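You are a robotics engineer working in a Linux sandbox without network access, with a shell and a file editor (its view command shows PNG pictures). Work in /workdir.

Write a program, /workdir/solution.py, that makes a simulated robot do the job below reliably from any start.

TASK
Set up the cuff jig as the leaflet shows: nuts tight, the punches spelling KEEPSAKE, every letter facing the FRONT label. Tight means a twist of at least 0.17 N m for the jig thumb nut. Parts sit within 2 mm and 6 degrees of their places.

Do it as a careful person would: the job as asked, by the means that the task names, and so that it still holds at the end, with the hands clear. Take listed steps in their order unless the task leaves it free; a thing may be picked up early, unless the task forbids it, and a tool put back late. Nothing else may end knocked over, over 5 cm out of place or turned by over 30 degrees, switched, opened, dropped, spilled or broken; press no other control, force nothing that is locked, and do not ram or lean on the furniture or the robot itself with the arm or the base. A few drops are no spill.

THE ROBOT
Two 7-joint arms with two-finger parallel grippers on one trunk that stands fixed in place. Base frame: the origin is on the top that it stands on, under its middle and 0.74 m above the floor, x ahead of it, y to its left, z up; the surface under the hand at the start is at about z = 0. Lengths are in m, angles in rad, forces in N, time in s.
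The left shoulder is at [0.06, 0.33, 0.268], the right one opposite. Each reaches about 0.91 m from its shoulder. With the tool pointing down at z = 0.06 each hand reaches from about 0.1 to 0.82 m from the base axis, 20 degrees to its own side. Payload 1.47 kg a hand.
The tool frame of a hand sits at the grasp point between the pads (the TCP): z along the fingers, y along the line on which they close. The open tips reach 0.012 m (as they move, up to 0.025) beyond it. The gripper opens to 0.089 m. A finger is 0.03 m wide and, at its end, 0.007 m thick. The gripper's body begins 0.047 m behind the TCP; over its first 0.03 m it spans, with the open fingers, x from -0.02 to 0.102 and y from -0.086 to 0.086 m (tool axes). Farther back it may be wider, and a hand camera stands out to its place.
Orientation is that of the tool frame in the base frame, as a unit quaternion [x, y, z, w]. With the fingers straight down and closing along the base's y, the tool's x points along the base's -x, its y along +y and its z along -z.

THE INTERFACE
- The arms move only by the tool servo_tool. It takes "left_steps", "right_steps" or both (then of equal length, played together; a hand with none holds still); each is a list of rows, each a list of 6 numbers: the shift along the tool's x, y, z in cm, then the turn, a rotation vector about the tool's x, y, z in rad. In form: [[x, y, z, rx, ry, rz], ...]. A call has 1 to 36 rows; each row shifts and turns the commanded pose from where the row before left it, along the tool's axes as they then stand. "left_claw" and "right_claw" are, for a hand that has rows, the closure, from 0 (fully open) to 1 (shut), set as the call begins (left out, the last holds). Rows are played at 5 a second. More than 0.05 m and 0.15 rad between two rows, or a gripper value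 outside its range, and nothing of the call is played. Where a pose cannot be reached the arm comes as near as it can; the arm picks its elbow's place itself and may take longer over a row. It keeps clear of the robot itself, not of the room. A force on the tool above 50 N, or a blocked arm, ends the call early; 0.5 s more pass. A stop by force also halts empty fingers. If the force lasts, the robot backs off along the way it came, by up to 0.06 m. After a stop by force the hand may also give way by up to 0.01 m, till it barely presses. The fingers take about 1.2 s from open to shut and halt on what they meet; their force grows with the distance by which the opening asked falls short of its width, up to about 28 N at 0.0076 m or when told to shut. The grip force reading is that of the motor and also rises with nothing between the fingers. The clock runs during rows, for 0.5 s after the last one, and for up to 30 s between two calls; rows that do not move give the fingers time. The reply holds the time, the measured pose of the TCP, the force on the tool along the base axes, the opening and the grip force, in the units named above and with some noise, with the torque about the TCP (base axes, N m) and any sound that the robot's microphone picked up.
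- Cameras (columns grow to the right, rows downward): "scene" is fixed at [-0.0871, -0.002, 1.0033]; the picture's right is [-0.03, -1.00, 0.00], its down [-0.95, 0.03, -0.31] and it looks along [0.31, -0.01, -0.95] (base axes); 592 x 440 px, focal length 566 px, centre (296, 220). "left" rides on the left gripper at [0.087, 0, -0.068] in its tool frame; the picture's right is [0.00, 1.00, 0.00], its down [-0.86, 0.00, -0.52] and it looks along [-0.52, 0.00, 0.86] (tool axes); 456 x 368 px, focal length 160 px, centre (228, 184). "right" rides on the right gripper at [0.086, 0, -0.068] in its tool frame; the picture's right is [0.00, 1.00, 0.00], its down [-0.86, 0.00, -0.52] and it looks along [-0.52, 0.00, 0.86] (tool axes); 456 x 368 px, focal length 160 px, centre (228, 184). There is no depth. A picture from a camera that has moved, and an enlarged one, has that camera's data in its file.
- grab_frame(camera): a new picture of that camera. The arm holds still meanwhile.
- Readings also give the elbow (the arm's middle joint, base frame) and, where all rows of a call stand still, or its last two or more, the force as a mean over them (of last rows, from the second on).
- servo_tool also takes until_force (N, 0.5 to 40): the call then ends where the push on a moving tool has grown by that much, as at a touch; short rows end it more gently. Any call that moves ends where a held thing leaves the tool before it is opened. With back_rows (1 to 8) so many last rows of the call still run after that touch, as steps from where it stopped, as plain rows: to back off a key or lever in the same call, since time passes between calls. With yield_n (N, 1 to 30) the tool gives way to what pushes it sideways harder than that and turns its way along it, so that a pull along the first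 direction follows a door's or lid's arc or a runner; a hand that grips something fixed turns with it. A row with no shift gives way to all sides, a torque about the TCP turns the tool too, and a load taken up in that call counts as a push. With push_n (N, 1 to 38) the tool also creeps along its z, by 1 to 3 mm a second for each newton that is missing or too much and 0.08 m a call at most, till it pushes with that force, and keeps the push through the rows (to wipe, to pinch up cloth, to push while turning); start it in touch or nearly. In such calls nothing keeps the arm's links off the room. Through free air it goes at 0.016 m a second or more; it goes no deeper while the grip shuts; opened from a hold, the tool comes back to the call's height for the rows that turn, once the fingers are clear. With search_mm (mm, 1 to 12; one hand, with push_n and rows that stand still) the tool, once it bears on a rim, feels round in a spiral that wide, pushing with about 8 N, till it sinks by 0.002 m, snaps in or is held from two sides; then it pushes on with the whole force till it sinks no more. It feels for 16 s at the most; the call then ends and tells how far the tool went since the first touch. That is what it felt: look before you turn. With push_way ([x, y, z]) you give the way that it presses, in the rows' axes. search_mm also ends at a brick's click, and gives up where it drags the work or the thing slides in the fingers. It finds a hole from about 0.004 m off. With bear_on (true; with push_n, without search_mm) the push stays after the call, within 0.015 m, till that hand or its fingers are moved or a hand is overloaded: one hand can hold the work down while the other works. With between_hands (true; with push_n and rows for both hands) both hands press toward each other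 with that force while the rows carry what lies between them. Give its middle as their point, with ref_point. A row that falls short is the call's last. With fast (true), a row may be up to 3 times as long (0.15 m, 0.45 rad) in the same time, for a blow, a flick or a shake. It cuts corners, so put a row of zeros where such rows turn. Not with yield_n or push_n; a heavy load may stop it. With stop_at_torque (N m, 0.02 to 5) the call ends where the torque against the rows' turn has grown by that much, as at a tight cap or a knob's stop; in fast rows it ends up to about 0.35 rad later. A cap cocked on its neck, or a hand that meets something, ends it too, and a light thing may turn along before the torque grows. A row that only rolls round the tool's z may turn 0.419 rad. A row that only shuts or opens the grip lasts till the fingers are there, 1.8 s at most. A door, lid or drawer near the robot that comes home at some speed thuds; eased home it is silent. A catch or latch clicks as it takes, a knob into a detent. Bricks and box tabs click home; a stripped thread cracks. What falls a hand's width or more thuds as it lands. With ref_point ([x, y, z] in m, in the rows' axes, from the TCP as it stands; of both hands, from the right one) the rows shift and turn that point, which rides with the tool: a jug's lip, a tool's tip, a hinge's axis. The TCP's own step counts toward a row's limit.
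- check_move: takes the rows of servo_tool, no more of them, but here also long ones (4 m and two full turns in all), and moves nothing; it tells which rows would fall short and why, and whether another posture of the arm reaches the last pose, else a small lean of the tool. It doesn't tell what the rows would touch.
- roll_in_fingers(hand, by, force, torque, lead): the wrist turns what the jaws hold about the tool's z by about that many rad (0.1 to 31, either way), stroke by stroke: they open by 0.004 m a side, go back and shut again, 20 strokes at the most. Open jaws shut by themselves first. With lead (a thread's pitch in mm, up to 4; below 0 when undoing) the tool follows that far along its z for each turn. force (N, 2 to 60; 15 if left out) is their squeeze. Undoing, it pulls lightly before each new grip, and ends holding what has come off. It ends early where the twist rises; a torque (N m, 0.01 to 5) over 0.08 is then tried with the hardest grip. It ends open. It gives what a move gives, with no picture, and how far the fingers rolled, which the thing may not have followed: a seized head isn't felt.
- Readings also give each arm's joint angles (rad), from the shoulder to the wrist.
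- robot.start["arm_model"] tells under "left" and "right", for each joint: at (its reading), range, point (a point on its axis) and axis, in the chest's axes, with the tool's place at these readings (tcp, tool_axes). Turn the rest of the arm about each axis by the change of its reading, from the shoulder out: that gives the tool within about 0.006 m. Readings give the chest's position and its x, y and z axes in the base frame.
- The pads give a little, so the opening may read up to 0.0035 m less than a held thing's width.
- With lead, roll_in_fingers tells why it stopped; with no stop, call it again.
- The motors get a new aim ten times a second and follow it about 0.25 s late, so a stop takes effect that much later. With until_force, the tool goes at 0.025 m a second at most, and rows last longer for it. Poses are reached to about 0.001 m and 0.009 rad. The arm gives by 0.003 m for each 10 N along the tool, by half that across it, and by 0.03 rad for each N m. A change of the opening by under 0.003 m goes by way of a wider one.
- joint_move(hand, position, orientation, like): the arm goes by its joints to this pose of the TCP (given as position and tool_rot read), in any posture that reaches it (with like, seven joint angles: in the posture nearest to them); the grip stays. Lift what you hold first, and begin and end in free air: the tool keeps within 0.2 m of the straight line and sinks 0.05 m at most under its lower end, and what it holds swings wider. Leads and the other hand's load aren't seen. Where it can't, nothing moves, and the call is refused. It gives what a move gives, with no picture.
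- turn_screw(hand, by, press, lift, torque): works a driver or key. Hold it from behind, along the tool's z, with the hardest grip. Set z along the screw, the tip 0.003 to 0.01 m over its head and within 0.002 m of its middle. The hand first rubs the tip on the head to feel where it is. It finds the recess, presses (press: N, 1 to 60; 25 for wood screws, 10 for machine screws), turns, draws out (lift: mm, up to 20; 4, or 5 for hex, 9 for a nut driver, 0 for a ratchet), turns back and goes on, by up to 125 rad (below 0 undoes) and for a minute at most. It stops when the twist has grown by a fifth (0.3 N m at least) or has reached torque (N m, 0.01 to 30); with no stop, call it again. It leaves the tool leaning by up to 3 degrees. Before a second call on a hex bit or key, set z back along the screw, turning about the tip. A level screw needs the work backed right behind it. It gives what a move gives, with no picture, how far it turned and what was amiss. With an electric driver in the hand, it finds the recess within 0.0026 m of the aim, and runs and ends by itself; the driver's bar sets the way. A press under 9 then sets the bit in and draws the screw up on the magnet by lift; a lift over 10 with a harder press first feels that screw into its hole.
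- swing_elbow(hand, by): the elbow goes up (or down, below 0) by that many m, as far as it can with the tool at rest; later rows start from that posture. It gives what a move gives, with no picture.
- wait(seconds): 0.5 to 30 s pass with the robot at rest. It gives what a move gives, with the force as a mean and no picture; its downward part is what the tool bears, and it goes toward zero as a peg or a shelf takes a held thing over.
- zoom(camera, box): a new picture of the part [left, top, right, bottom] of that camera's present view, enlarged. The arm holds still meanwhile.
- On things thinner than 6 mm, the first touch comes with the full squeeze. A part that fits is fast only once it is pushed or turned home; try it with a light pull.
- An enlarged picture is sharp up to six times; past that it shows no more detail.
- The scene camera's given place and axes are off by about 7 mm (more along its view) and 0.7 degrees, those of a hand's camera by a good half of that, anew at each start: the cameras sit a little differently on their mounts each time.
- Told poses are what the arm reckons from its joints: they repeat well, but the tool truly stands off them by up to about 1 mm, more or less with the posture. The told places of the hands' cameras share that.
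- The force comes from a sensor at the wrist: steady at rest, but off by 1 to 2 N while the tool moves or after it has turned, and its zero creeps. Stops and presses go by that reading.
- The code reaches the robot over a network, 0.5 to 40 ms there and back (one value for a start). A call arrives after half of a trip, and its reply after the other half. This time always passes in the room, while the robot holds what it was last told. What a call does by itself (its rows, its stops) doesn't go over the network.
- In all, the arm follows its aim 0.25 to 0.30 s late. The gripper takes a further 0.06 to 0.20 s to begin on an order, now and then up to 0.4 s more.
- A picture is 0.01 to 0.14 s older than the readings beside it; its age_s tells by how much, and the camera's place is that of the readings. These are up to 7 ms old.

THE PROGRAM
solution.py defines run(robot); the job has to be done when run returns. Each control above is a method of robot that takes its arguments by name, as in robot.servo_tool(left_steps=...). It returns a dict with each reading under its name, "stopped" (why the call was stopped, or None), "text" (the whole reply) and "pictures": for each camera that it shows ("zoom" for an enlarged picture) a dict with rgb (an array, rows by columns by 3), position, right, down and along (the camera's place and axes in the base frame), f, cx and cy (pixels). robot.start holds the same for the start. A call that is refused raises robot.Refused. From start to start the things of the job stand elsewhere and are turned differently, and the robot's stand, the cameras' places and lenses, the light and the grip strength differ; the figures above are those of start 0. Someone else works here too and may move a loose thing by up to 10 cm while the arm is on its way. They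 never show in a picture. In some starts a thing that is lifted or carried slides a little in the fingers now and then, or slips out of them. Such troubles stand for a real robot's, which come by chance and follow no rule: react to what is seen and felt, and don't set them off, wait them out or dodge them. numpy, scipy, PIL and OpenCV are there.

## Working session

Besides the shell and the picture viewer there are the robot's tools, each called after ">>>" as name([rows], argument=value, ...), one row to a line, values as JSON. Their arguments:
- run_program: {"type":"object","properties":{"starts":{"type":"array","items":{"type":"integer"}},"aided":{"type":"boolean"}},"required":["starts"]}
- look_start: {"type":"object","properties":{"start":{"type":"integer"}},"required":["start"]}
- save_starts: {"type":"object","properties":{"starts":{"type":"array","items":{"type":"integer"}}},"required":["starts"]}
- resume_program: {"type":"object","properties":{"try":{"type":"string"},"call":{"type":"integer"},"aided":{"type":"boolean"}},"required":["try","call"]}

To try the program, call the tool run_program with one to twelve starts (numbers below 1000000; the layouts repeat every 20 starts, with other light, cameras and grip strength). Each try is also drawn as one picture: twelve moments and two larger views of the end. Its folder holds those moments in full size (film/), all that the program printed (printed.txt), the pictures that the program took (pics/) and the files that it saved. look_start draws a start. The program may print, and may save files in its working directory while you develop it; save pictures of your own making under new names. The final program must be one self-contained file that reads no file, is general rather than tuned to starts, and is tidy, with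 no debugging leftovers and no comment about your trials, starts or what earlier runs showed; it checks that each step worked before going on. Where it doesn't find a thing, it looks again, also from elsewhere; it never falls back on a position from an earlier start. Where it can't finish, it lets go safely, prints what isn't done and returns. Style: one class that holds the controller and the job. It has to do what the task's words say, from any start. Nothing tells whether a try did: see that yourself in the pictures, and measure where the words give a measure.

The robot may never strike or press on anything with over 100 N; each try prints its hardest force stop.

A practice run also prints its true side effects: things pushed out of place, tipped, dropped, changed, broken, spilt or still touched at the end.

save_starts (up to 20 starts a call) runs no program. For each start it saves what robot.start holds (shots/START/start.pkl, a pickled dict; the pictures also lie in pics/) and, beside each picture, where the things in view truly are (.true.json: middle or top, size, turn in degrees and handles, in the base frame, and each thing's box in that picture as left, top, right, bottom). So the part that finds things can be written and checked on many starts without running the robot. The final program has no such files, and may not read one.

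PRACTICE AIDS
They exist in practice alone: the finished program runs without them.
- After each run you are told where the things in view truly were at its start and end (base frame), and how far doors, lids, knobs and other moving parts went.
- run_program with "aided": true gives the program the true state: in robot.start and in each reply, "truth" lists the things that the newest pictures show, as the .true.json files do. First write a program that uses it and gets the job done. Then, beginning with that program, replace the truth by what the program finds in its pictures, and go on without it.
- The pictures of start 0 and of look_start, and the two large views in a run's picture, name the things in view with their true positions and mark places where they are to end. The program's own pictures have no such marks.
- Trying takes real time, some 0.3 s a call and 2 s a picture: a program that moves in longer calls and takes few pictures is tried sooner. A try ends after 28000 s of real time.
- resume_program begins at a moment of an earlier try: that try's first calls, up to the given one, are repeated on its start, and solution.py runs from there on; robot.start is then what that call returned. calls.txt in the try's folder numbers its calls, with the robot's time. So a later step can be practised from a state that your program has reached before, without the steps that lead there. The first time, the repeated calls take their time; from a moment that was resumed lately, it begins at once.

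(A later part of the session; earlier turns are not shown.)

```bash
cd /workdir && wc -l src/*; cat src/d_job.py
```

```text
   235 src/a_geo.py
   431 src/b_vis.py
    96 src/c_plan.py
   842 src/d_job.py
     9 src/s_res.py
     3 src/s_survey.py
    92 src/z_dev.py
  1708 total
class CuffJigJob:
    """The controller and the job.  One arm works at a time while the other is raised out of the way."""

    def __init__(self, robot):
        self.robot, self.state, self.hand = robot, robot.start, None
        self.arms = robot.start["arm_model"]
        self.chest = frame(1000 * np.array(self.state["chest position"]))
        self.chest[:3, :3] = np.transpose(self.state["chest axes"])
        self.shoulders = {hand: placed(self.chest, 1000 * np.array(arm["point"]))[0] for hand, arm in self.arms.items()}
        self.columns = np.array([self.chest[:3, 3], *self.shoulders.values()])
        self.offsets = {hand: 1000 * np.array(self.state[hand + "_position"])
                        - self.tool_behind(self.state["pictures"][hand])[:3, 3] for hand in self.arms}
        self.mounts, self.grey, self.floor = {}, 1.0, 5.0
        self.ground, self.room = np.zeros(MAP_SIZE, np.float32), np.zeros(MAP_SIZE, np.float32)
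        self.blocked_poses, self.load = [], np.zeros((0, 3))
        self.jig, self.rack = make_thing("jig", JIG), make_thing("rack", RACK)
        self.blank = make_thing("blank", BLANK, self.jig, (0, 0, 28))
        self.bar = make_thing("guide bar", BAR, self.jig, (0, 0, 44))
        self.nuts = [make_thing(side + " nut", NUT, self.jig, (x, 0, 67)) for side, x in zip(("left", "right"), STUDS)]
        self.punches = [make_thing(f"punch {i + 1} ({letter})", PUNCH, self.bar, (x, 0, 20), letter)
                        for i, (letter, x) in enumerate(zip(WORD, SLOTS))]
        self.parts = [self.blank, self.bar, *self.nuts, *self.punches]

    # ------------------------------------------------------------ arm

    @property
    def tool(self):
        turn = Rotation.from_quat(self.state[self.hand + "_tool_rot"]).as_rotvec(degrees=True)
        return frame(1000 * np.array(self.state[self.hand + "_position"]), turn)

    @property
    def opening(self):
        return 1000 * self.state[self.hand + "_gripper_width"]

    @property
    def joints(self):
        return np.array(self.state[self.hand + "_joint angles"])

    def bearing(self, point):
        x, y = point[:2] - self.shoulders[self.hand][:2]
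        return np.degrees(np.arctan2(y, x))

    def forward(self, joints):
        """The tool's pose at these joint angles, and the joints' axes and points."""
        arm = self.arms[self.hand]
        axes, points = np.array(arm["axis"]), 1000 * np.array(arm["point"])
        links = [self.chest]
        for link in frame(points, np.degrees(axes * (joints - arm["at"])[:, None])) @ frame(-points):
            links.append(links[-1] @ link)
        end = frame(1000 * np.array(arm["tcp"]))
        end[:3, :3] = np.transpose(arm["tool_axes"])
        links = np.array(links[1:])
        return links[-1] @ end, np.einsum("ijk,ik->ij", links[:, :3, :3], axes), placed(links, points[:, None])[:, 0]

    def posture(self, pose):
        """Joint angles with an upright elbow for a tool pose, and how far they stay from trouble (rad)."""
        arm = self.arms[self.hand]
        joints = np.array([arm["axis"][0][2] * np.radians(self.bearing(pose[:3, 3])), 0, 0, 2, 0, 1.14, 0])
        now, axes, _ = self.forward(joints)
        twist = inv(now) @ pose
        joints[6] = np.arctan2(twist[1, 0] - twist[0, 1], twist[0, 0] + twist[1, 1]) * (axes[6] @ now[:3, 2])
        for _ in range(25):
            now, axes, points = self.forward(joints)
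            miss = np.r_[pose[:3, 3] - now[:3, 3], 200 * np.radians(turn_of(pose @ inv(now)))]
            if norm(miss) < 0.5:
                joints[6] = (joints[6] + np.pi) % (2 * np.pi) - np.pi
                low, high = np.transpose(arm["range"])
                spare = np.minimum(joints - low, high - joints) - [0, 0, 0, 0, 0.2, 0.1, 0.2]
                return joints, min(spare.min(), joints[3] - 0.5, joints[5] - 0.1)
            slopes = np.c_[np.cross(axes, now[:3, 3] - points), 200 * axes].T * [1, 1, 0, 1, 1, 1, 1]
            step = slopes.T @ np.linalg.solve(slopes @ slopes.T + 50 * np.eye(6), miss)
            joints = joints + step / max(1, 2 * abs(step).max())
        return joints, -1.0

    def servo(self, path, opening=None, pace=35.0, **guards):
        """Take the tool through the poses at pace mm a row; True if nothing stopped it."""
        rows, at = [], self.tool
        for goal in path:
            distance, angle = apart(at, goal)
            count = int(max(distance / pace, angle / 7)) + 1
            shift, turn = (goal[:3, 3] - at[:3, 3]) / count, turn_of(inv(at) @ goal) / count
            for _ in range(count):
                rows.append(np.r_[shift @ at[:3, :3] / 10, np.radians(turn)].tolist())
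                at = frame(shift) @ at @ frame(turn=turn)
        rows = rows or [[0.0] * 6]
        if opening is not None:
            guards[self.hand + "_claw"] = float(np.clip(1 - opening / 89, 0, 1))
        for first in range(0, len(rows), 36):
            self.state = self.robot.servo_tool(**{self.hand + "_steps": rows[first:first + 36]}, **guards)
            if self.state["stopped"]:
                return False
        return True

    def grip(self, opening):
        self.servo([], opening)

    def ease(self, goal):
        """Go to a pose among things; at a touch back off a little and return False."""
        arrived = self.servo([goal], pace=5, until_force=6)
        if not arrived:
            self.servo([raised(self.tool, 3)])
        return arrived

    def settle(self, goal, within=0.4):
        """Go to a nearby pose and take out what the joints' friction leaves."""
        for _ in range(4):
            if max(apart(self.tool, goal)) < within or not self.ease(goal):
                break

    def swing(self, pose, joints):
        try:
            self.state = self.robot.joint_move(
                hand=self.hand, position=(pose[:3, 3] / 1000).tolist(), like=joints.tolist(),
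                orientation=Rotation.from_matrix(pose[:3, :3]).as_quat().tolist())
        except self.robot.Refused:
            return False
        return not self.state["stopped"]

    def route(self, goal, margin):
        """Poses on the joints' way to above a goal, high enough for the hand and what it holds."""
        points = np.vstack([*hand_skin(round(self.opening), 3), self.load])
        path = np.array([self.forward(joints)[0] for joints in np.linspace(self.joints, self.posture(goal)[0], 25)])
        path[0], path[-1] = self.tool, goal
        own = np.linspace(path[0, 2, 3], path[-1, 2, 3], len(path))
        path[:, 2, 3] = 0
        path[:, 2, 3] = own.clip(margin - headroom(self.relief(margin), path, points))
        return path

    def travel(self, goal):
        """Bring the hand to a pose, or as low over it as is safe; False if the arm can't."""
        path = self.route(goal, 30)
        joints, spare = self.posture(path[-1])
        if spare < 0.03:
            return False
        if apart(self.tool, path[0])[0] > 3:
            self.servo(path[:1])
        return self.swing(path[-1], joints)

    def use(self, hand):
        """Raise the other arm out of the way and go on with this one."""
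        if hand == self.hand:
            return
        self.hand = "left" if hand == "right" else "right"
        self.withdraw()
        twist = self.joints[2]
        joints = np.array([0.45 - twist, 0, twist, 0.35, 0, 1.9, self.joints[6]])
        if not self.swing(self.forward(joints)[0], joints):
            raise RuntimeError(f"the {self.hand} arm can't be raised out of the way")
        self.hand = hand
        self.grip(89)
        if hand in self.mounts:
            self.locate(self.jig)
        else:
            self.calibrate()

    def withdraw(self):
        if self.tool[2, 3] < 230:
            self.servo([raised(self.tool, 250 - self.tool[2, 3])])

    # ------------------------------------------------------------ what is known of the table

    def scene(self, *without):
        """(shape, pose) of the things whose places are known."""
        return [(thing.shape, thing.pose) for thing in [self.jig, self.rack, *self.parts]
                if thing.pose is not None and thing not in without]

    def relief(self, margin, without=None, column_radius=47):
        """Height map of the table, the robot's columns and the known things, widened by a margin."""
        heights = self.ground.copy()
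        columns = [top + circle(0, column_radius, 0)[:, :3] for top in self.columns]
        points = np.vstack(columns + [placed(pose, shape.points) for shape, pose in self.scene(without)])
        np.maximum.at(heights, map_cell(points), points[:, 2])
        heights = cv2.morphologyEx(heights, cv2.MORPH_CLOSE, np.ones((5, 5)))
        return cv2.dilate(heights, np.ones((2 * margin + 1,) * 2))

    def racked(self, part):
        return part.pose is not None and apart(part.pose, self.rack.pose @ RACK_STANDS)[0].min() < 6

    def assembly(self, thing):
        """A thing and the parts that it carries."""
        return [thing] + [part for part in self.parts
                          if thing is self.jig and part.mounted or thing is self.rack and self.racked(part)]

    def members(self, thing):
        """(shape, pose in the thing's frame) of its assembly."""
        parts = self.assembly(thing)[1:]
        return [(thing.shape, np.eye(4))] + [(part.shape, inv(thing.pose) @ part.pose) for part in parts]

    def standing(self, pose):
        return raised(levelled(pose, (0, 1), 30), self.floor - pose[2, 3])

    def shift(self, thing, pose):
        for part in self.assembly(thing)[1:]:
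            part.pose = pose @ inv(thing.pose) @ part.pose
        thing.pose = pose

    # ------------------------------------------------------------ looking

    @staticmethod
    def tool_behind(picture):
        axes = Rotation.from_matrix(np.c_[picture["right"], picture["down"], picture["along"]])
        return frame(1000 * np.array(picture["position"]), axes.as_rotvec(degrees=True)) @ inv(MOUNT)

    def photograph(self, points, margin=12):
        """An enlarged picture, from where the hand is, of the points and a margin round them."""
        mount, full = self.mounts.get(self.hand, MOUNT), self.robot.start["pictures"][self.hand]
        size = np.array(full["rgb"].shape[1::-1])
        view = Record(camera=self.tool @ mount, f=full["f"], centre=size / 2)
        pixels = project(view, points[:, None] + margin * square(0, 1, 1, 0)).reshape(-1, 2).clip(0, size)
        half = size / 2 * np.clip((np.ptp(pixels, axis=0) / size).max(), 1 / 6, 1)
        middle = ((pixels.min(0) + pixels.max(0)) / 2).clip(half, size - half)
        box = np.rint(np.r_[middle - half, middle + half]).astype(int).tolist()
        picture = self.robot.zoom(camera=self.hand, box=box)["pictures"]["zoom"]
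        tool = frame(self.offsets[self.hand]) @ self.tool_behind(picture)
        return make_shot(picture, tool, mount, self.opening, self.grey)

    def close_ups(self, shape, poses):
        """Pictures that show a shape at all of the poses: one for each half if it is long."""
        corners = corners_of(shape.bounds)
        halves = [corners.clip([0, -99, -99]), corners.clip(None, [0, 99, 99])] if corners.max() > 50 else [corners]
        return [self.photograph(placed(np.array(poses), half).reshape(-1, 3)) for half in halves]

    def views(self, centre, yaws=None, height=135, pitch=0):
        """Turn the camera round a point, or the nearest one with room for that; yields at each view."""
        spots = centre + UP * height + np.mgrid[-300:301:10, -300:301:10, :1].reshape(3, -1).T
        reach = norm((spots - self.shoulders[self.hand])[:, :2], axis=1)
        room = norm((spots[:, None] - self.columns)[..., :2], axis=2).min(1)
        position = spots[np.argmin(norm((spots - centre)[:, :2], axis=1) + 999 * ((room < 222) | (reach > 680)))]
        for yaw in self.bearing(position) - np.array([300, 180, 60]) if yaws is None else yaws:
            if self.travel(downward(position, yaw, pitch)):
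                yield

    def orbit(self, centre, radius):
        ring = np.vstack([centre + circle(0, radius, 0)[:, :3], centre + UP * 40, centre - UP * 40])
        return [mask(self.photograph(ring, 0), self.load) for _ in self.views(centre)]

    def overviews(self):
        """Pairs of wide pictures of the table, from one place after another."""
        for x, y in ((340, -110), (360, -300), (360, 120)):
            centre = np.array([x, y, self.floor])
            yaws = self.bearing(centre) - np.array([40, 220])
            shots = [self.photograph(centre + square(0, 230, 420, 0)) for _ in self.views(centre, yaws, 335, 20)]
            if shots:
                yield shots

    def sightings(self, members, pose):
        """Pictures of the open fingers and the jig near a pose, each with the pose at which it seems to be."""
        shifts = frame(4 * np.vstack([np.zeros(3), np.eye(3), -np.eye(3)]))
        for _ in self.views(pose[:3, 3] + UP * 25, turn_of(pose)[2] + np.array([0, 90, 180, 270, 45, 225])):
            fingers = placed(self.tool, finger_shape(self.opening).points)
            shot = self.photograph(np.vstack([placed(pose, corners_of(JIG.bounds)), fingers]), 4)
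            found, scores = climb(JIG, np.array([pose] * 16), [shot], np.array([6, 6, 5, 0, 0, 1.5]), tries=60)
            guesses = [*shifts @ pose, *found[distinct(found, scores, 5, 3, 2)]]
            seen, quality = max((fit(members, guess, [shot], (9, 9, 9, 0.7, 0.7, 3)) for guess in guesses), key=second)
            if quality > 0.47:
                yield shot, seen

    def calibrate(self):
        """Find the jig, and measure on it how the camera sits on the hand."""
        known = [self.jig.pose] * (self.jig.pose is not None)
        spotted = (pose for shots in self.overviews() for pose in detect(JIG, shots[:1], self.floor, count=2)[0])
        members = self.members(self.jig)
        for pose in chain(known, spotted):
            pose = self.standing(pose) @ yawed(180 * any(pose[:3, 0] @ before[:3, 0] < 0 for before in known))
            seen = list(islice(self.sightings(members, pose), 4))
            if len(seen) >= 3:
                self.mounts[self.hand], pose = fit_mount(*zip(*seen), members)
                return self.shift(self.jig, levelled(pose, (0, 1)))
        raise RuntimeError("the jig was not found")

    def find_front(self):
        """Turn the jig's frame so that the lettered label is on its -y side."""
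        print_strength = {0: 0.045, 180: 0.045}
        for yaw in print_strength:
            face = self.jig.pose @ yawed(yaw) @ frame([0, -30, 9], [90, 0, 0])
            facing = np.degrees(np.arctan2(face[1, 2], face[0, 2]))
            for _ in self.views(self.jig.pose[:3, 3], facing + np.array([180, 155, 205])):
                shade = np.log(patch(self.photograph(placed(face, square(0, 20, 5, 0))), face, 18, 3).mean(0) + 12)
< truncated lines 287-538 >
....scene(part)).mean()
                if cost < least:
                    best = Record(grasp=grasps[index], width=widths[index], gap=gap, base=base, place=places[goal])
                    least = cost
            if best:
                return best
        return None

    def plan_drag(self, part):
        """A tool pose with shut fingers on a lying part and a shift that draws it into the open, or None."""
        if part.pose[2, 3] > self.floor + 24:
            return None
        points, price = placed(part.pose, part.shape.points), self.grasp_judge(part, 0)
        maps = [self.relief(margin, part) for margin in (0, 8, 16, 24)]
        fingers = hand_skin(0, 0)[0]

        def crowding(shift):
            way = [(maps[0], points + share * shift) for share in (0.25, 0.5, 0.75, 1)]
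            end = [(heights, points + shift) for heights in maps]
            return (10 * sum(np.mean(heights[map_cell(at)] > at[:, 2] + 3) for heights, at in way)
                    + sum(np.mean(abs(heights[map_cell(at)] - self.floor) > 3) for heights, at in end))

        own = np.zeros(MAP_SIZE, np.float32)
        np.maximum.at(own, map_cell(points), points[:, 2])
        own = cv2.dilate(own, np.ones((3, 3)))
        spots = points[distinct(frame(points), -norm(points - part.pose[:3, 3], axis=1), 25, 8, 360)]
        for shift in sorted(circle(0, 35, 0)[::3, :3], key=crowding)[:6]:
            for spot, yaw in product(spots, range(0, 360, 15)):
                tool = downward(spot, self.bearing(spot) - 180 + yaw)
                tool = raised(tool, -headroom(own, tool, fingers))
                if price(tool, 0) < 4 and price(frame(shift) @ tool, 0) < 4:
                    return tool, shift
        return None

    # ------------------------------------------------------------ handling

    def holds(self, plan):
        return abs(self.opening - plan.width + 1) < 3.5

    def approach(self, tool, opening):
        """Bring the hand a little above a pose, with the fingers at an opening; True if it got there."""
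        above = backed(tool, 32)
        if not self.travel(above):
            return False
        self.grip(opening)
        return self.ease(above) and apart(self.tool, above)[0] < 4

    def let_go(self, plan):
        self.grip(plan.width + 2 * plan.gap)
        self.load = self.load[:0]
        self.servo([backed(self.tool, 35)], pace=15)

    def drag(self, tool, shift):
        """Draw a part that can't be gripped where it lies into the open, under the finger tips."""
        self.blocked_poses.append(tool)
        if self.approach(tool, 0):
            if not self.servo([raised(tool, -5)], pace=4, until_force=4):
                self.servo([frame(shift) @ self.tool], pace=3, push_n=6)
            self.servo([raised(self.tool, 35)], pace=15)

    def pick(self, part, plan):
        """Grip a part, after a last look at it from close by; True if it is in the fingers."""
        tool = part.pose @ plan.grasp
        if not self.approach(tool, plan.width + 2 * plan.gap):
            self.blocked_poses.append(tool)
            return False
        pose = self.track(part, self.close_ups(part.shape, [part.pose]))
        if pose is None:
            return False
        if part.shape is BAR and chamfer_evidence(pose, [self.photograph(pose[None, :3, 3], 20)]) < -20:
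            part.pose = pose @ frame(turn=[180, 0, 0])
            return False
        part.pose, tool = pose, raised(pose @ plan.grasp, -1.5 * (part.shape is BLANK))
        self.settle(backed(tool, 24), plan.gap / 4)
        touched = not self.servo([tool], pace=4, until_force=4)
        if apart(self.tool, tool)[0] < 4.5:
            # A flat blank is only caught if the finger tips stay pressed on what it lies on.
            press = {"push_n": 5} if part.shape is BLANK and (touched or pose[2, 3] < self.floor + 4) else {}
            if press:
                self.servo([self.tool] * 5, **press)
            plan.grasp = inv(pose) @ raised(tool, self.tool[2, 3] - tool[2, 3])
            self.servo([self.tool] * 4, 0, **press)
            if self.holds(plan):
                return True
        self.blocked_poses.append(tool)
        self.let_go(plan)
        return False

    def carry(self, part, plan):
        """Bring a held part over its destination."""
        self.load = placed(inv(plan.grasp), part.shape.points)
        goal = target(plan) @ plan.grasp
        over = raised(goal, part.shape.entry + 14)
        if self.holds(plan) and self.servo(self.route(goal, 14)[::3], pace=20) and self.tool[2, 3] > over[2, 3]:
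            self.ease(over)

    def sight(self, part, plan):
        """The grasp as the part now sits in the fingers, and the pose of its destination if that is seen."""
        shape, place = part.shape, target(plan)
        shots = self.close_ups(shape, [self.tool @ inv(plan.grasp), raised(place, shape.entry / 2)])
        tool = shots[0].tool
        pose = fit_held(part, tool @ inv(plan.grasp), shots, self.scene())
        if max(apart(pose, tool @ inv(plan.grasp))) > 2.5:
            plan.grasp = inv(pose) @ tool
        if plan.base:
            base = self.track(plan.base, shots, [(shape, pose)])
            place = None if base is None else base @ plan.place
        return inv(pose) @ tool, place

    def lower(self, goal, shape):
        """Feel the way down to a goal; returns how far above it the tool was stopped."""
        gap = self.tool[2, 3] - goal[2, 3]
        for _ in range(4):
            self.servo([raised(self.tool, -gap - 2)], pace=1 + shape.entry / 15, until_force=4)
            before, gap = gap, self.tool[2, 3] - goal[2, 3]
            if gap < shape.short or gap > min(shape.entry - 2, before - 2):
                break
        if (shape is NUT or shape is BAR) and shape.short <= gap < shape.entry + 2:
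            self.servo([self.tool] * 2, push_n=6, search_mm=3, push_way=(-self.tool[2, :3]).tolist())
        return self.tool[2, 3] - goal[2, 3]

    def put(self, part, plan):
        """Take a held part to its destination and set it down; returns its pose if it went all the way."""
        shape, may_check, jammed = part.shape, bool(plan.base), False
        self.carry(part, plan)
        for _ in range(9):
            if not self.holds(plan):
                break
            grasp, place = self.sight(part, plan)
            if may_check and (place is None or jammed):
                self.locate(plan.base.base or plan.base)
                self.carry(part, plan)
                may_check = False
                continue
            if self.grasp_judge(part, 2)(target(plan) @ plan.grasp, plan.width) == np.inf:
                break
            place = target(plan) if place is None else place
            goal = place @ grasp
            hover = raised(goal, shape.entry + 4 if plan.base else 6)
            far = apart(self.tool, hover)[0] > 3
            self.settle(hover, 1.0 if far or shape is PUNCH else 0.4)
            if not far and self.holds(plan):
                jammed = self.lower(goal, shape) >= shape.short
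                if not jammed:
                    return place
                self.servo([hover], pace=10)
        return None

    def lay_down(self):
        """Lower whatever is held onto the freest part of the mat."""
        room = self.free_mat(self.relief(3))
        goal = self.tool
        goal[:2, 3] = np.unravel_index(room.argmax(), room.shape) + MAP_CORNER
        if room.any():
            self.servo(self.route(goal, 20)[::3], pace=20)
        self.servo([raised(self.tool, -self.tool[2, 3])], pace=4, until_force=4)

    def move(self, part, plan):
        """Take a part to its destination, or else set it aside; True if it was set down, not lost."""
        in_hole = part.shape is PUNCH and abs(part.pose[2, 2]) > 0.96
        lift = 28 * part.pose[:3, 2] * np.sign(part.pose[2, 2]) if in_hole else 8 * UP
        self.servo([frame(lift) @ self.tool], pace=10)
        part.pose = None
        place = self.put(part, plan)
        if place is None and self.holds(plan):
            aside = self.plan(part, plan.gap, plan)
            place, plan = aside and self.put(part, aside), aside or plan
        if place is None and self.holds(plan):
            self.lay_down()
        lost = self.tool @ inv(plan.grasp)
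        part.pose = raised(lost, self.floor + 20 - lost[2, 3]) if place is None else place
        self.let_go(plan)
        return place is not None

    def seated(self, part):
        """Whether the part's last seen pose is its seat, where studs, stops or a slot leave it hardly any play."""
        off = inv(part.base.pose @ part.seat) @ part.pose
        aside, height, turn = norm(off[:2, 3]), off[2, 3], apart(off, part.shape.alike)[1].min()
        if part.shape is NUT:
            return aside < 2.5 and -9 < height < 3 and off[2, 2] > 0.99
        if part.shape is PUNCH:
            return aside < 3 and -4 < height < 2.5 and turn < 15
        return aside < 2.2 and -4 < height + abs(off[2, 0]) * part.shape.bounds[0, 1] < 1.8 and turn < 6

    def check_seat(self, part):
        """Note whether a part is mounted; a punch's slot then tells its pose better than pictures do."""
        part.mounted = self.seated(part)
        if part.mounted and part.shape is PUNCH:
            part.pose = part.base.pose @ part.seat

    def fetch(self, part):
        """Move a part once, with the right arm if that can get at it; False if it was lost on the way."""
        for hand in ("right", "left"):
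            self.use(hand)
            plan = self.plan(part, 4.5) or self.plan(part, 2)
            if plan:
                return not self.pick(part, plan) or self.move(part, plan)
            pull = self.plan_drag(part)
            if pull:
                self.drag(*pull)
                return True
        raise RuntimeError(f"the {part.name} lies where the hands can't get at it")

    def glimpsed(self, punch):
        """Whether a picture from where the hand is shows a punch and its letter at the expected pose."""
        shots = self.close_ups(PUNCH, [punch.pose])
        pose = self.track(punch, shots)
        return pose is not None and lettering(pose, shots, self.scene(punch))[punch.letter][1] > 0.7

    def mount(self, part):
        """Make one move that brings a part towards its seat, and see what came of it."""
        if part.pose is None:
            self.locate(part)
        kept = self.fetch(part)
        if not (part.shape is PUNCH and self.seated(part) and self.glimpsed(part)):
            self.grip(89)
            self.locate(self.rack if self.racked(part) else self.jig)
            self.locate(part)
            if not kept:
                self.review()
        self.check_seat(part)

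    def wrench(self, nut, jig):
        """Tool pose on the axis of a nut's stud, with the pads round the nut's rim."""
        stud = (jig @ nut.seat)[:3, 3]
        return downward([*stud[:2], nut.pose[2, 3] - 3 + fingertip(24)], self.bearing(stud) - 180)

    def screw(self, tool):
        """Roll the nut under the tool down its 1 mm thread until the twist is reached; True if it was."""
        self.settle(raised(tool, 14))
        self.servo([tool], pace=3, until_force=5)
        lowest = placed(self.bar.pose, BAR.points)[:, 2].max() + fingertip(24) + 3.5
        for _ in range(5):
            if apart(self.tool, tool)[0] > 4:
                break
            self.state = self.robot.roll_in_fingers(hand=self.hand, by=31, lead=1.0, torque=TWIST)
            if "torque" in (self.state["stopped"] or ""):
                return True
            tool[:3, :3] = downward(UP, np.degrees(np.arctan2(-self.tool[0, 1], self.tool[1, 1])))[:3, :3]
            tool[2, 3] = max(tool[2, 3] - self.state["fingers rolled"] / (2 * np.pi), lowest)
            self.settle(tool, 1.2)
        return False

    def tighten(self, nut):
        """Run a nut down and tighten it, with an arm that has room to turn there."""
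        self.use("right" if norm((nut.pose[:3, 3] - self.shoulders["right"])[:2]) > 222 else "left")
        if self.approach(self.wrench(nut, self.jig.pose), 36):
            jig = self.track(self.jig, [self.photograph(nut.pose[None, :3, 3], 50)])
            if jig is not None:
                nut.tight = self.screw(self.wrench(nut, jig))
                self.grip(36)
                self.servo([raised(self.tool, 35)], pace=15)
        self.grip(89)
        nut.mounted = False
        self.review()
        nut.pose = raised(self.jig.pose @ nut.seat, -6 * nut.tight)
        self.locate(nut)
        self.check_seat(nut)
        nut.tight = nut.tight and nut.mounted and nut.pose[2, 3] < self.bar.pose[2, 3] + 18.5

    def loose_parts(self):
        """The mounted parts that could still leave their seats."""
        covers = {self.blank.name: [self.bar], self.bar.name: self.nuts}
        return [part for part in self.assembly(self.jig)[1:] if not part.tight
                and all(apart(cover.pose, self.jig.pose @ cover.seat)[0] > 40 for cover in covers.get(part.name, ()))]

    def review(self):
        """Look at the jig again, and at whether the parts on it are still in their seats."""
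        self.grip(89)
        self.locate(self.jig)
        parts, poses = self.loose_parts(), [self.jig.pose, raised(self.jig.pose, 35)]
        shots = [shot for _ in self.views(poses[1][:3, 3]) for shot in self.close_ups(JIG, poses)] if parts else []
        for part in parts:
            pose = self.recognise(part, [part.pose], shots)
            part.pose = part.pose if pose is None else pose
            if pose is None or not self.seated(part):
                self.locate(part)
            self.check_seat(part)

    # ------------------------------------------------------------ the job

    def open_steps(self):
        """(action, part) for all that is still to do, in the leaflet's order."""
        return ([(self.mount, part) for part in (self.blank, self.bar, *self.nuts) if not part.mounted]
                + [(self.tighten, nut) for nut in self.nuts if not nut.tight]
                + [(self.mount, punch) for punch in self.punches if not punch.mounted])

    def run(self):
        try:
            self.use("right")
            self.survey()
            self.work()
        except (RuntimeError, self.robot.Refused) as trouble:
            print(f"Stopped: {trouble}. Not done:",
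                  ", ".join(f"{action.__name__} {part.name}" for action, part in self.open_steps()))
            if len(self.load):
                self.lay_down()
                self.grip(self.opening + 10)
        self.withdraw()

    def work(self):
        while self.open_steps():
            action, part = self.open_steps()[0]
            part.tries += 1
            if part.tries > 20:
                raise RuntimeError(f"too many tries with the {part.name}")
            action(part)
            if not self.open_steps():
                self.review()


def run(robot):
    CuffJigJob(robot).run()
```

```bash
cd /workdir && sed -n 283,545p src/d_job.py
```

```text
        self.jig.pose = self.jig.pose @ yawed(max(print_strength, key=print_strength.get))

    def map_table(self, shots):
        """Note the board, the bare parts of its mat, and the leaflet that rises behind it."""
        x, y = np.indices(MAP_SIZE // 2) * 2 + MAP_CORNER[:, None, None]
        grid, ring = np.dstack([x, y, 0 * x + self.floor]), placed(self.jig.pose, loop(square(0, 125, 50, 0))[:, :3])
        votes = np.zeros(x.shape)
        for shot in shots:
            tone = shot.log - np.median(shot.log[cell(shot, project(shot, ring))], 0)
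            plain = np.ptp(tone, axis=2) < 0.2
            where = cell(shot, project(shot, grid))
            votes += np.where(plain & (abs(tone[..., 1]) < 0.45), 1, -1.5)[where] * shot.clear[where]
            paper = (np.ptp(tone, axis=2) < 0.25) & (tone[..., 1] > 0.1)
            for ends in on_level(shot, segments(shot, "wood"), 0):
                away = unit(np.cross(UP, ends[1] - ends[0]))
                behind = away @ (ends[0] - self.jig.pose[:3, 3])
                away = away * np.sign(behind)
                beyond = cell(shot, project(shot, np.linspace(*ends) + 8 * away))
                if norm(ends[1] - ends[0]) > 100 and abs(behind) > 150 and away[0] > 0.7 and paper[beyond].mean() > 0.6:
                    foot = np.linspace(*(ends + np.outer(SIDES, 60 * unit(ends[1] - ends[0]))), 600)
                    slope = (foot + np.multiply.outer(np.arange(190), away + 2 * UP)[:, None]).reshape(-1, 3)
                    np.maximum.at(self.ground, map_cell(slope), slope[:, 2].clip(max=275))
        bare = cv2.morphologyEx(np.uint8(votes > 0), cv2.MORPH_OPEN, np.ones((5, 5))).repeat(2, 0).repeat(2, 1)
        labels = cv2.connectedComponents(bare)[1]
        mat = np.uint8(labels == 1 + np.bincount(labels[map_cell(ring)], minlength=2)[1:].argmax())
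        if mat.any():
            self.room = cv2.distanceTransform(mat, cv2.DIST_L2, 3)
            board = cv2.fillConvexPoly(0 * mat, cv2.convexHull(cv2.findNonZero(mat)), 1)
            self.ground = np.maximum(self.ground, np.float32(self.floor) * cv2.dilate(board, np.ones((11, 11))))

    def vacant(self, thing):
        """A test of poses for a thing: its core is above the table and clear of the other things."""
        size = np.ptp(thing.shape.bounds, axis=1)
        spine = np.eye(3)[size.argmax()] * (size.max() - size[1])
        core = np.outer(np.linspace(-0.4, 0.4, 7), spine) + thing.shape.bounds.mean(1)
        margin = min(size.min() / 2 - 2.5, 4.5)

        def test(poses):
            points = placed(poses, core)
            free = (points[..., 2] > (self.ground[map_cell(points)] - 40).clip(-3)).all(1)
            for shape, pose in self.scene(thing) if thing.base else self.scene(thing, *self.parts):
                if not (thing.shape is PUNCH and (shape is RACK or shape is BAR)):
                    solid = shape.boxes if len(shape.boxes) else [shape.bounds]
                    free &= (distance_to(solid, placed(inv(pose), points)) < margin).sum(1) < 2
            return free
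        return test

    def candidates(self, thing, guesses, shots):
        """The poses near rough guesses at which a thing's edges are met, best first."""
        shape, members, others = thing.shape, self.members(thing), self.scene(*self.assembly(thing))
        if thing.base:
            fits = [fit(members, guess, shots, scene=others) for guess in guesses]
            fits += [fit(members, pose @ mistake, shots, scene=others) for mistake in shape.mistakes
                     for pose, _ in sorted(fits, key=second)[-3 if shape is PUNCH else -1:]]
        else:
            leeway = (9, 9, 0.05, 0.02, 0.02, 9)
            fits = [fit(members, self.standing(guess), shots, leeway, scene=others) for guess in guesses]
        enough = 0.58 if shape is BLANK or shape is NUT else 0.45
        fits = [(pose, quality) for pose, quality in fits if quality > enough and self.vacant(thing)(pose[None])[0]]
        if thing.letter:
            fits = [(pose, quality + 0.3 * max(lettering(turned, shots, others)[thing.letter][0]
                                               for turned in pose @ QUARTER_TURNS)) for pose, quality in fits]
        return [pose for pose, _ in sorted(fits, key=second, reverse=True)]

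    def recognise(self, thing, guesses, shots):
        """The pose of a thing, from rough guesses and pictures from several sides, or None."""
        shape, before = thing.shape, self.jig.pose if thing.pose is None else thing.pose
        for pose in self.candidates(thing, guesses, shots):
            if shape is PUNCH:
                letter, pose = read_punch(pose, shots, self.scene(thing))
                if letter != thing.letter:
                    continue
                return pose
            if shape is NUT:
                return levelled(pose @ yawed(np.degrees(np.arctan2(pose[2, 1], pose[2, 0]))), (0, 2))
            if shape is BAR:
                evidence = chamfer_evidence(pose, shots) + 5 * pose[:3, 2] @ before[:3, 2]
                pose = levelled(pose @ frame(turn=[180 * (evidence < 0), 0, 0]), (1, 2), 2)
            if shape is BLANK:
                if max(coppery(pose, shot) for shot in shots) < 0.3:
                    continue
                pose = levelled(pose @ frame(turn=[180 * (pose[2, 2] < 0), 0, 0]), (1,))
            return pose @ yawed(180 * (pose[:3, 0] @ self.jig.pose[:3, 0] < 0))
        return None

    def details(self, shape, pose):
        """Close pictures of what tells one side of a part from the other: a bar's slots, a punch's ends."""
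        if shape is BAR:
            return [self.photograph(placed(pose, square(0, 18, 5, 0))) for _ in self.views(pose[:3, 3], None, 70, 15)]
        shots = []
        for end in placed(pose, np.outer(SIDES, UP * 35)):
            x, y, _ = pose[:3, 3] - end
            shots += [self.photograph(end[None], 20) for _ in self.views(end, [np.degrees(np.arctan2(y, x))], 60)]
        return shots

    def inspect(self, thing, centre):
        """Look for a thing round a point, from several sides; returns its pose or None."""
        shape = thing.shape
        shots = self.orbit(centre, np.ptp(shape.bounds) / 2 + (40 if shape is PUNCH or shape is NUT else 20))
        if len(shots) < 2:
            return None
        guesses = list(detect(shape, shots, self.floor, self.vacant(thing), 5)[0])
        if thing.pose is not None:
            nearby, scores = climb(shape, np.array([thing.pose] * 12), shots, np.array([6, 6, 0.5, 0, 0, 3]))
            guesses += [thing.pose, nearby[scores.argmax()]]
        guesses = self.candidates(thing, guesses, shots)
        pose = self.recognise(thing, guesses, shots)
        if guesses and (shape is BAR and not thing.mounted or shape is PUNCH and pose is None):
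            pose = self.recognise(thing, guesses, shots + self.details(shape, guesses[0]))
        return pose

    def places_to_look(self, thing, shots):
        """Where a thing was last known, what ever wider pictures suggest, and then the table bit by bit."""
        last = (self.jig if thing.pose is None else thing).pose[:3, 3]
        if thing.pose is not None:
            yield last
            shots = self.orbit(last, 100 + np.ptp(thing.shape.bounds) / 2)
        for wide in chain([shots], self.overviews()):
            poses, scores = detect(thing.shape, wide, self.floor, self.vacant(thing), 40) if wide else ([], [])
            if len(poses):
                yield from poses[distinct(poses, scores, 3, 50, 360), :3, 3]
        grid = np.array(list(product(range(130, 600, 100), range(-540, 400, 100), [self.floor + 15])))
        yield from grid[np.argsort(norm(grid - last, axis=1))[:24]]

    def locate(self, thing, shots=()):
        """Find a thing wherever it is now."""
        for centre in self.places_to_look(thing, shots):
            pose = self.inspect(thing, centre)
            if pose is not None and norm((pose[:3, 3] - centre)[:2]) > 40:
                self.shift(thing, pose)
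                pose = self.inspect(thing, pose[:3, 3])
            if pose is not None:
                return self.shift(thing, pose)
        raise RuntimeError(f"the {thing.name} was not found")

    def track(self, thing, shots, load=()):
        """A thing's pose in pictures from one place, or None if it is not where it was."""
        lean, scene = 2 if thing.shape is PUNCH else 0.05, [*self.scene(*self.assembly(thing)), *load]
        pose, quality = fit(self.members(thing), thing.pose, shots, (1, 1, 0.2, lean, lean, 2), scene=scene)
        return pose if quality > 0.38 and apart(pose, thing.pose)[0] < 4 else None

    def read_rack(self):
        """Find the punches that stand in the rack and share them out by their letters."""
        stands = sorted(self.rack.pose @ RACK_STANDS, key=lambda stand: apart(stand, self.jig.pose)[0])
        for turn in (0, 40, -40):
            ends, unread = placed(np.array(stands), np.outer(SIDES, UP * 35)).reshape(-1, 3), []
            yaws = self.bearing(ends.mean(0)) + turn - np.array([300, 180, 60])
            shots = [self.photograph(ends) for _ in self.views(ends.mean(0), yaws)]
            for stand in stands if shots else []:
                poses, scores = climb(PUNCH, np.array([stand] * 8), shots, np.array([2, 2, 0.3, 4, 4, 3]))
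                pose, quality = fit([(PUNCH, np.eye(4))], poses[scores.argmax()], shots, scene=self.scene(), reach=1)
                letter, pose = read_punch(pose, shots, self.scene())
                takers = [punch for punch in self.punches if punch.letter == letter and punch.pose is None]
                if quality > 0.45 and takers:
                    takers[0].pose = pose
                else:
                    unread.append(stand)
            if not unread:
                return
            stands = unread

    def survey(self):
        """With the jig found, balance the colours on the grey mat round it, and find everything else."""
        self.floor = self.jig.pose[2, 3]
        ring = placed(self.jig.pose, loop(square(0, 125, 50, 0))[:, :3])
        shot = self.photograph(ring)
        mat = np.median(shot.rgb[cell(shot, project(shot, ring[in_sight(shot, ring, self.scene())]))], 0)
        self.grey = mat / mat.mean()
        self.find_front()
        shots = next(self.overviews())
        self.map_table(shots)
        self.locate(self.rack, shots)
        self.read_rack()
        for part in (self.bar, *self.nuts, self.blank):
            self.locate(part, shots)

    # ------------------------------------------------------------ planning

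    def destinations(self, part):
        """(base, poses in its frame) that a part may be taken to: its seat, else places to regrasp it."""
        yield part.base, part.seat @ part.shape.alike
        heights = self.relief(3, part)
        if part.shape is PUNCH:
            mouths = (self.rack.pose @ RACK_STANDS)[:, :3, 3]
            empty = RACK_STANDS[heights[map_cell(mouths)] < self.floor + 26]
            yield self.rack, (empty[:, None] @ QUARTER_TURNS).reshape(-1, 4, 4)
        room = self.free_mat(heights)
        spots = frame(np.pad(np.argwhere(room[::8, ::8] > 25) * 8 + MAP_CORNER, ((0, 0), (0, 1))))
        spots = spots[distinct(spots, room[map_cell(spots[:, :3, 3])], 4, 70, 360)]
        for stances in part.shape.stances:
            foot = placed(stances[0], part.shape.points)[:, 2].min()
            poses = spots[:, None, None] @ yawed(np.arange(0, 360, 45))[:, None] @ raised(stances, self.floor - foot)
            poses = poses.reshape(-1, 4, 4)
            yield None, poses[room[map_cell(placed(poses, part.shape.points[::7]))].min(1) > 8]

    def free_mat(self, heights):
        """Map of how far the bare, empty mat reaches round each place."""
        return np.minimum(self.room, cv2.distanceTransform(np.uint8(heights < self.floor + 1.5), cv2.DIST_L2, 3))

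    def grasp_judge(self, part, gap):
        """A function that prices the risk of a tool pose at the part: infinite if it is not possible."""
        tight, easy, wide = self.relief(int(gap > 3), part), self.relief(3, part), self.relief(7, part, 76)

        def price(tool, width):
            fingers, body = hand_skin(width + 3 * (part.shape is BLANK), gap)
            way = np.array([backed(tool, distance) for distance in (0, 12, 30)])
            if headroom(tight, way, fingers) < -1.6 or headroom(wide, way, body) < 3:
                return np.inf
            spare = min(self.posture(tool)[1], self.posture(raised(tool, 80))[1])
            if spare < 0.05:
                return np.inf
            failures = sum(np.all(np.less(apart(tool, pose), (12, 20))) for pose in self.blocked_poses)
            return (headroom(easy, way, fingers) < 0) + 8 * max(0, 0.2 - spare) + 4 * failures
        return price

    def plan(self, part, gap, held=None):
        """The cheapest grasp and destination for a part, or None; a held grasp is kept to set it aside."""
        shape, price = part.shape, self.grasp_judge(part, gap)
        corners = np.vstack([corners_of(box) for box in hand_boxes(70)[6:]] + [square(0, 16, 5, fingertip(70))])

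        def leaning(tools):
            tilt = np.degrees(np.arccos(-tools[..., 2, 2].clip(-1, 1)))
            bottom = (tools[..., 2, :3] @ corners.T).min(-1) + tools[..., 2, 3]
            return np.where((tilt < 92) & (bottom > 0) & (abs(tools[..., 2, 1]) < 0.72), (tilt / 25) ** 2, np.inf)

        grasps, widths = (held.grasp[None], [held.width]) if held else (shape.grasps, shape.widths)
        first_cost = np.zeros(1) if held else shape.costs + leaning(part.pose @ grasps)
        pick_price = cache(lambda index: 0 if held else price(part.pose @ grasps[index], widths[index]))
        usable = np.flatnonzero(np.isfinite(first_cost))
        for base, places in islice(self.destinations(part), bool(held), None):
            goals = base.pose @ places if base else places
            costs = first_cost[usable] + leaning(goals[:, None] @ grasps[usable])
            best, least = None, 30.0
            for goal, index in zip(*np.unravel_index(np.argsort(costs, axis=None), costs.shape)):
                cost, index = costs[goal, index], usable[index]
                if cost >= least:
                    break
                cost += pick_price(index)
                if cost < least:
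                    tool = goals[goal] @ grasps[index]
                    cost += price(tool, widths[index])
                if cost < least and not base:
                    # A part that is set down to be regrasped needs room for a hand that leans the other way.
                    middle = frame(goals[goal, :3, 3])
                    cost += min(price(middle @ yawed(180) @ inv(middle) @ tool, widths[index]), 5)
                if cost < least:
                    view = placed(raised(goals[goal], shape.entry + 4), corners_of(shape.bounds))
                    cost += 3 * screened(view, (raised(tool, shape.entry) @ MOUNT)[:3, 3], self.scene(part)).mean()
                if cost < least:
                    best = Record(grasp=grasps[index], width=widths[index], gap=gap, base=base, place=places[goal])
                    least = cost
            if best:
                return best
        return None

    def plan_drag(self, part):
        """A tool pose with shut fingers on a lying part and a shift that draws it into the open, or None."""
        if part.pose[2, 3] > self.floor + 24:
            return None
        points, price = placed(part.pose, part.shape.points), self.grasp_judge(part, 0)
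        maps = [self.relief(margin, part) for margin in (0, 8, 16, 24)]
        fingers = hand_skin(0, 0)[0]
```

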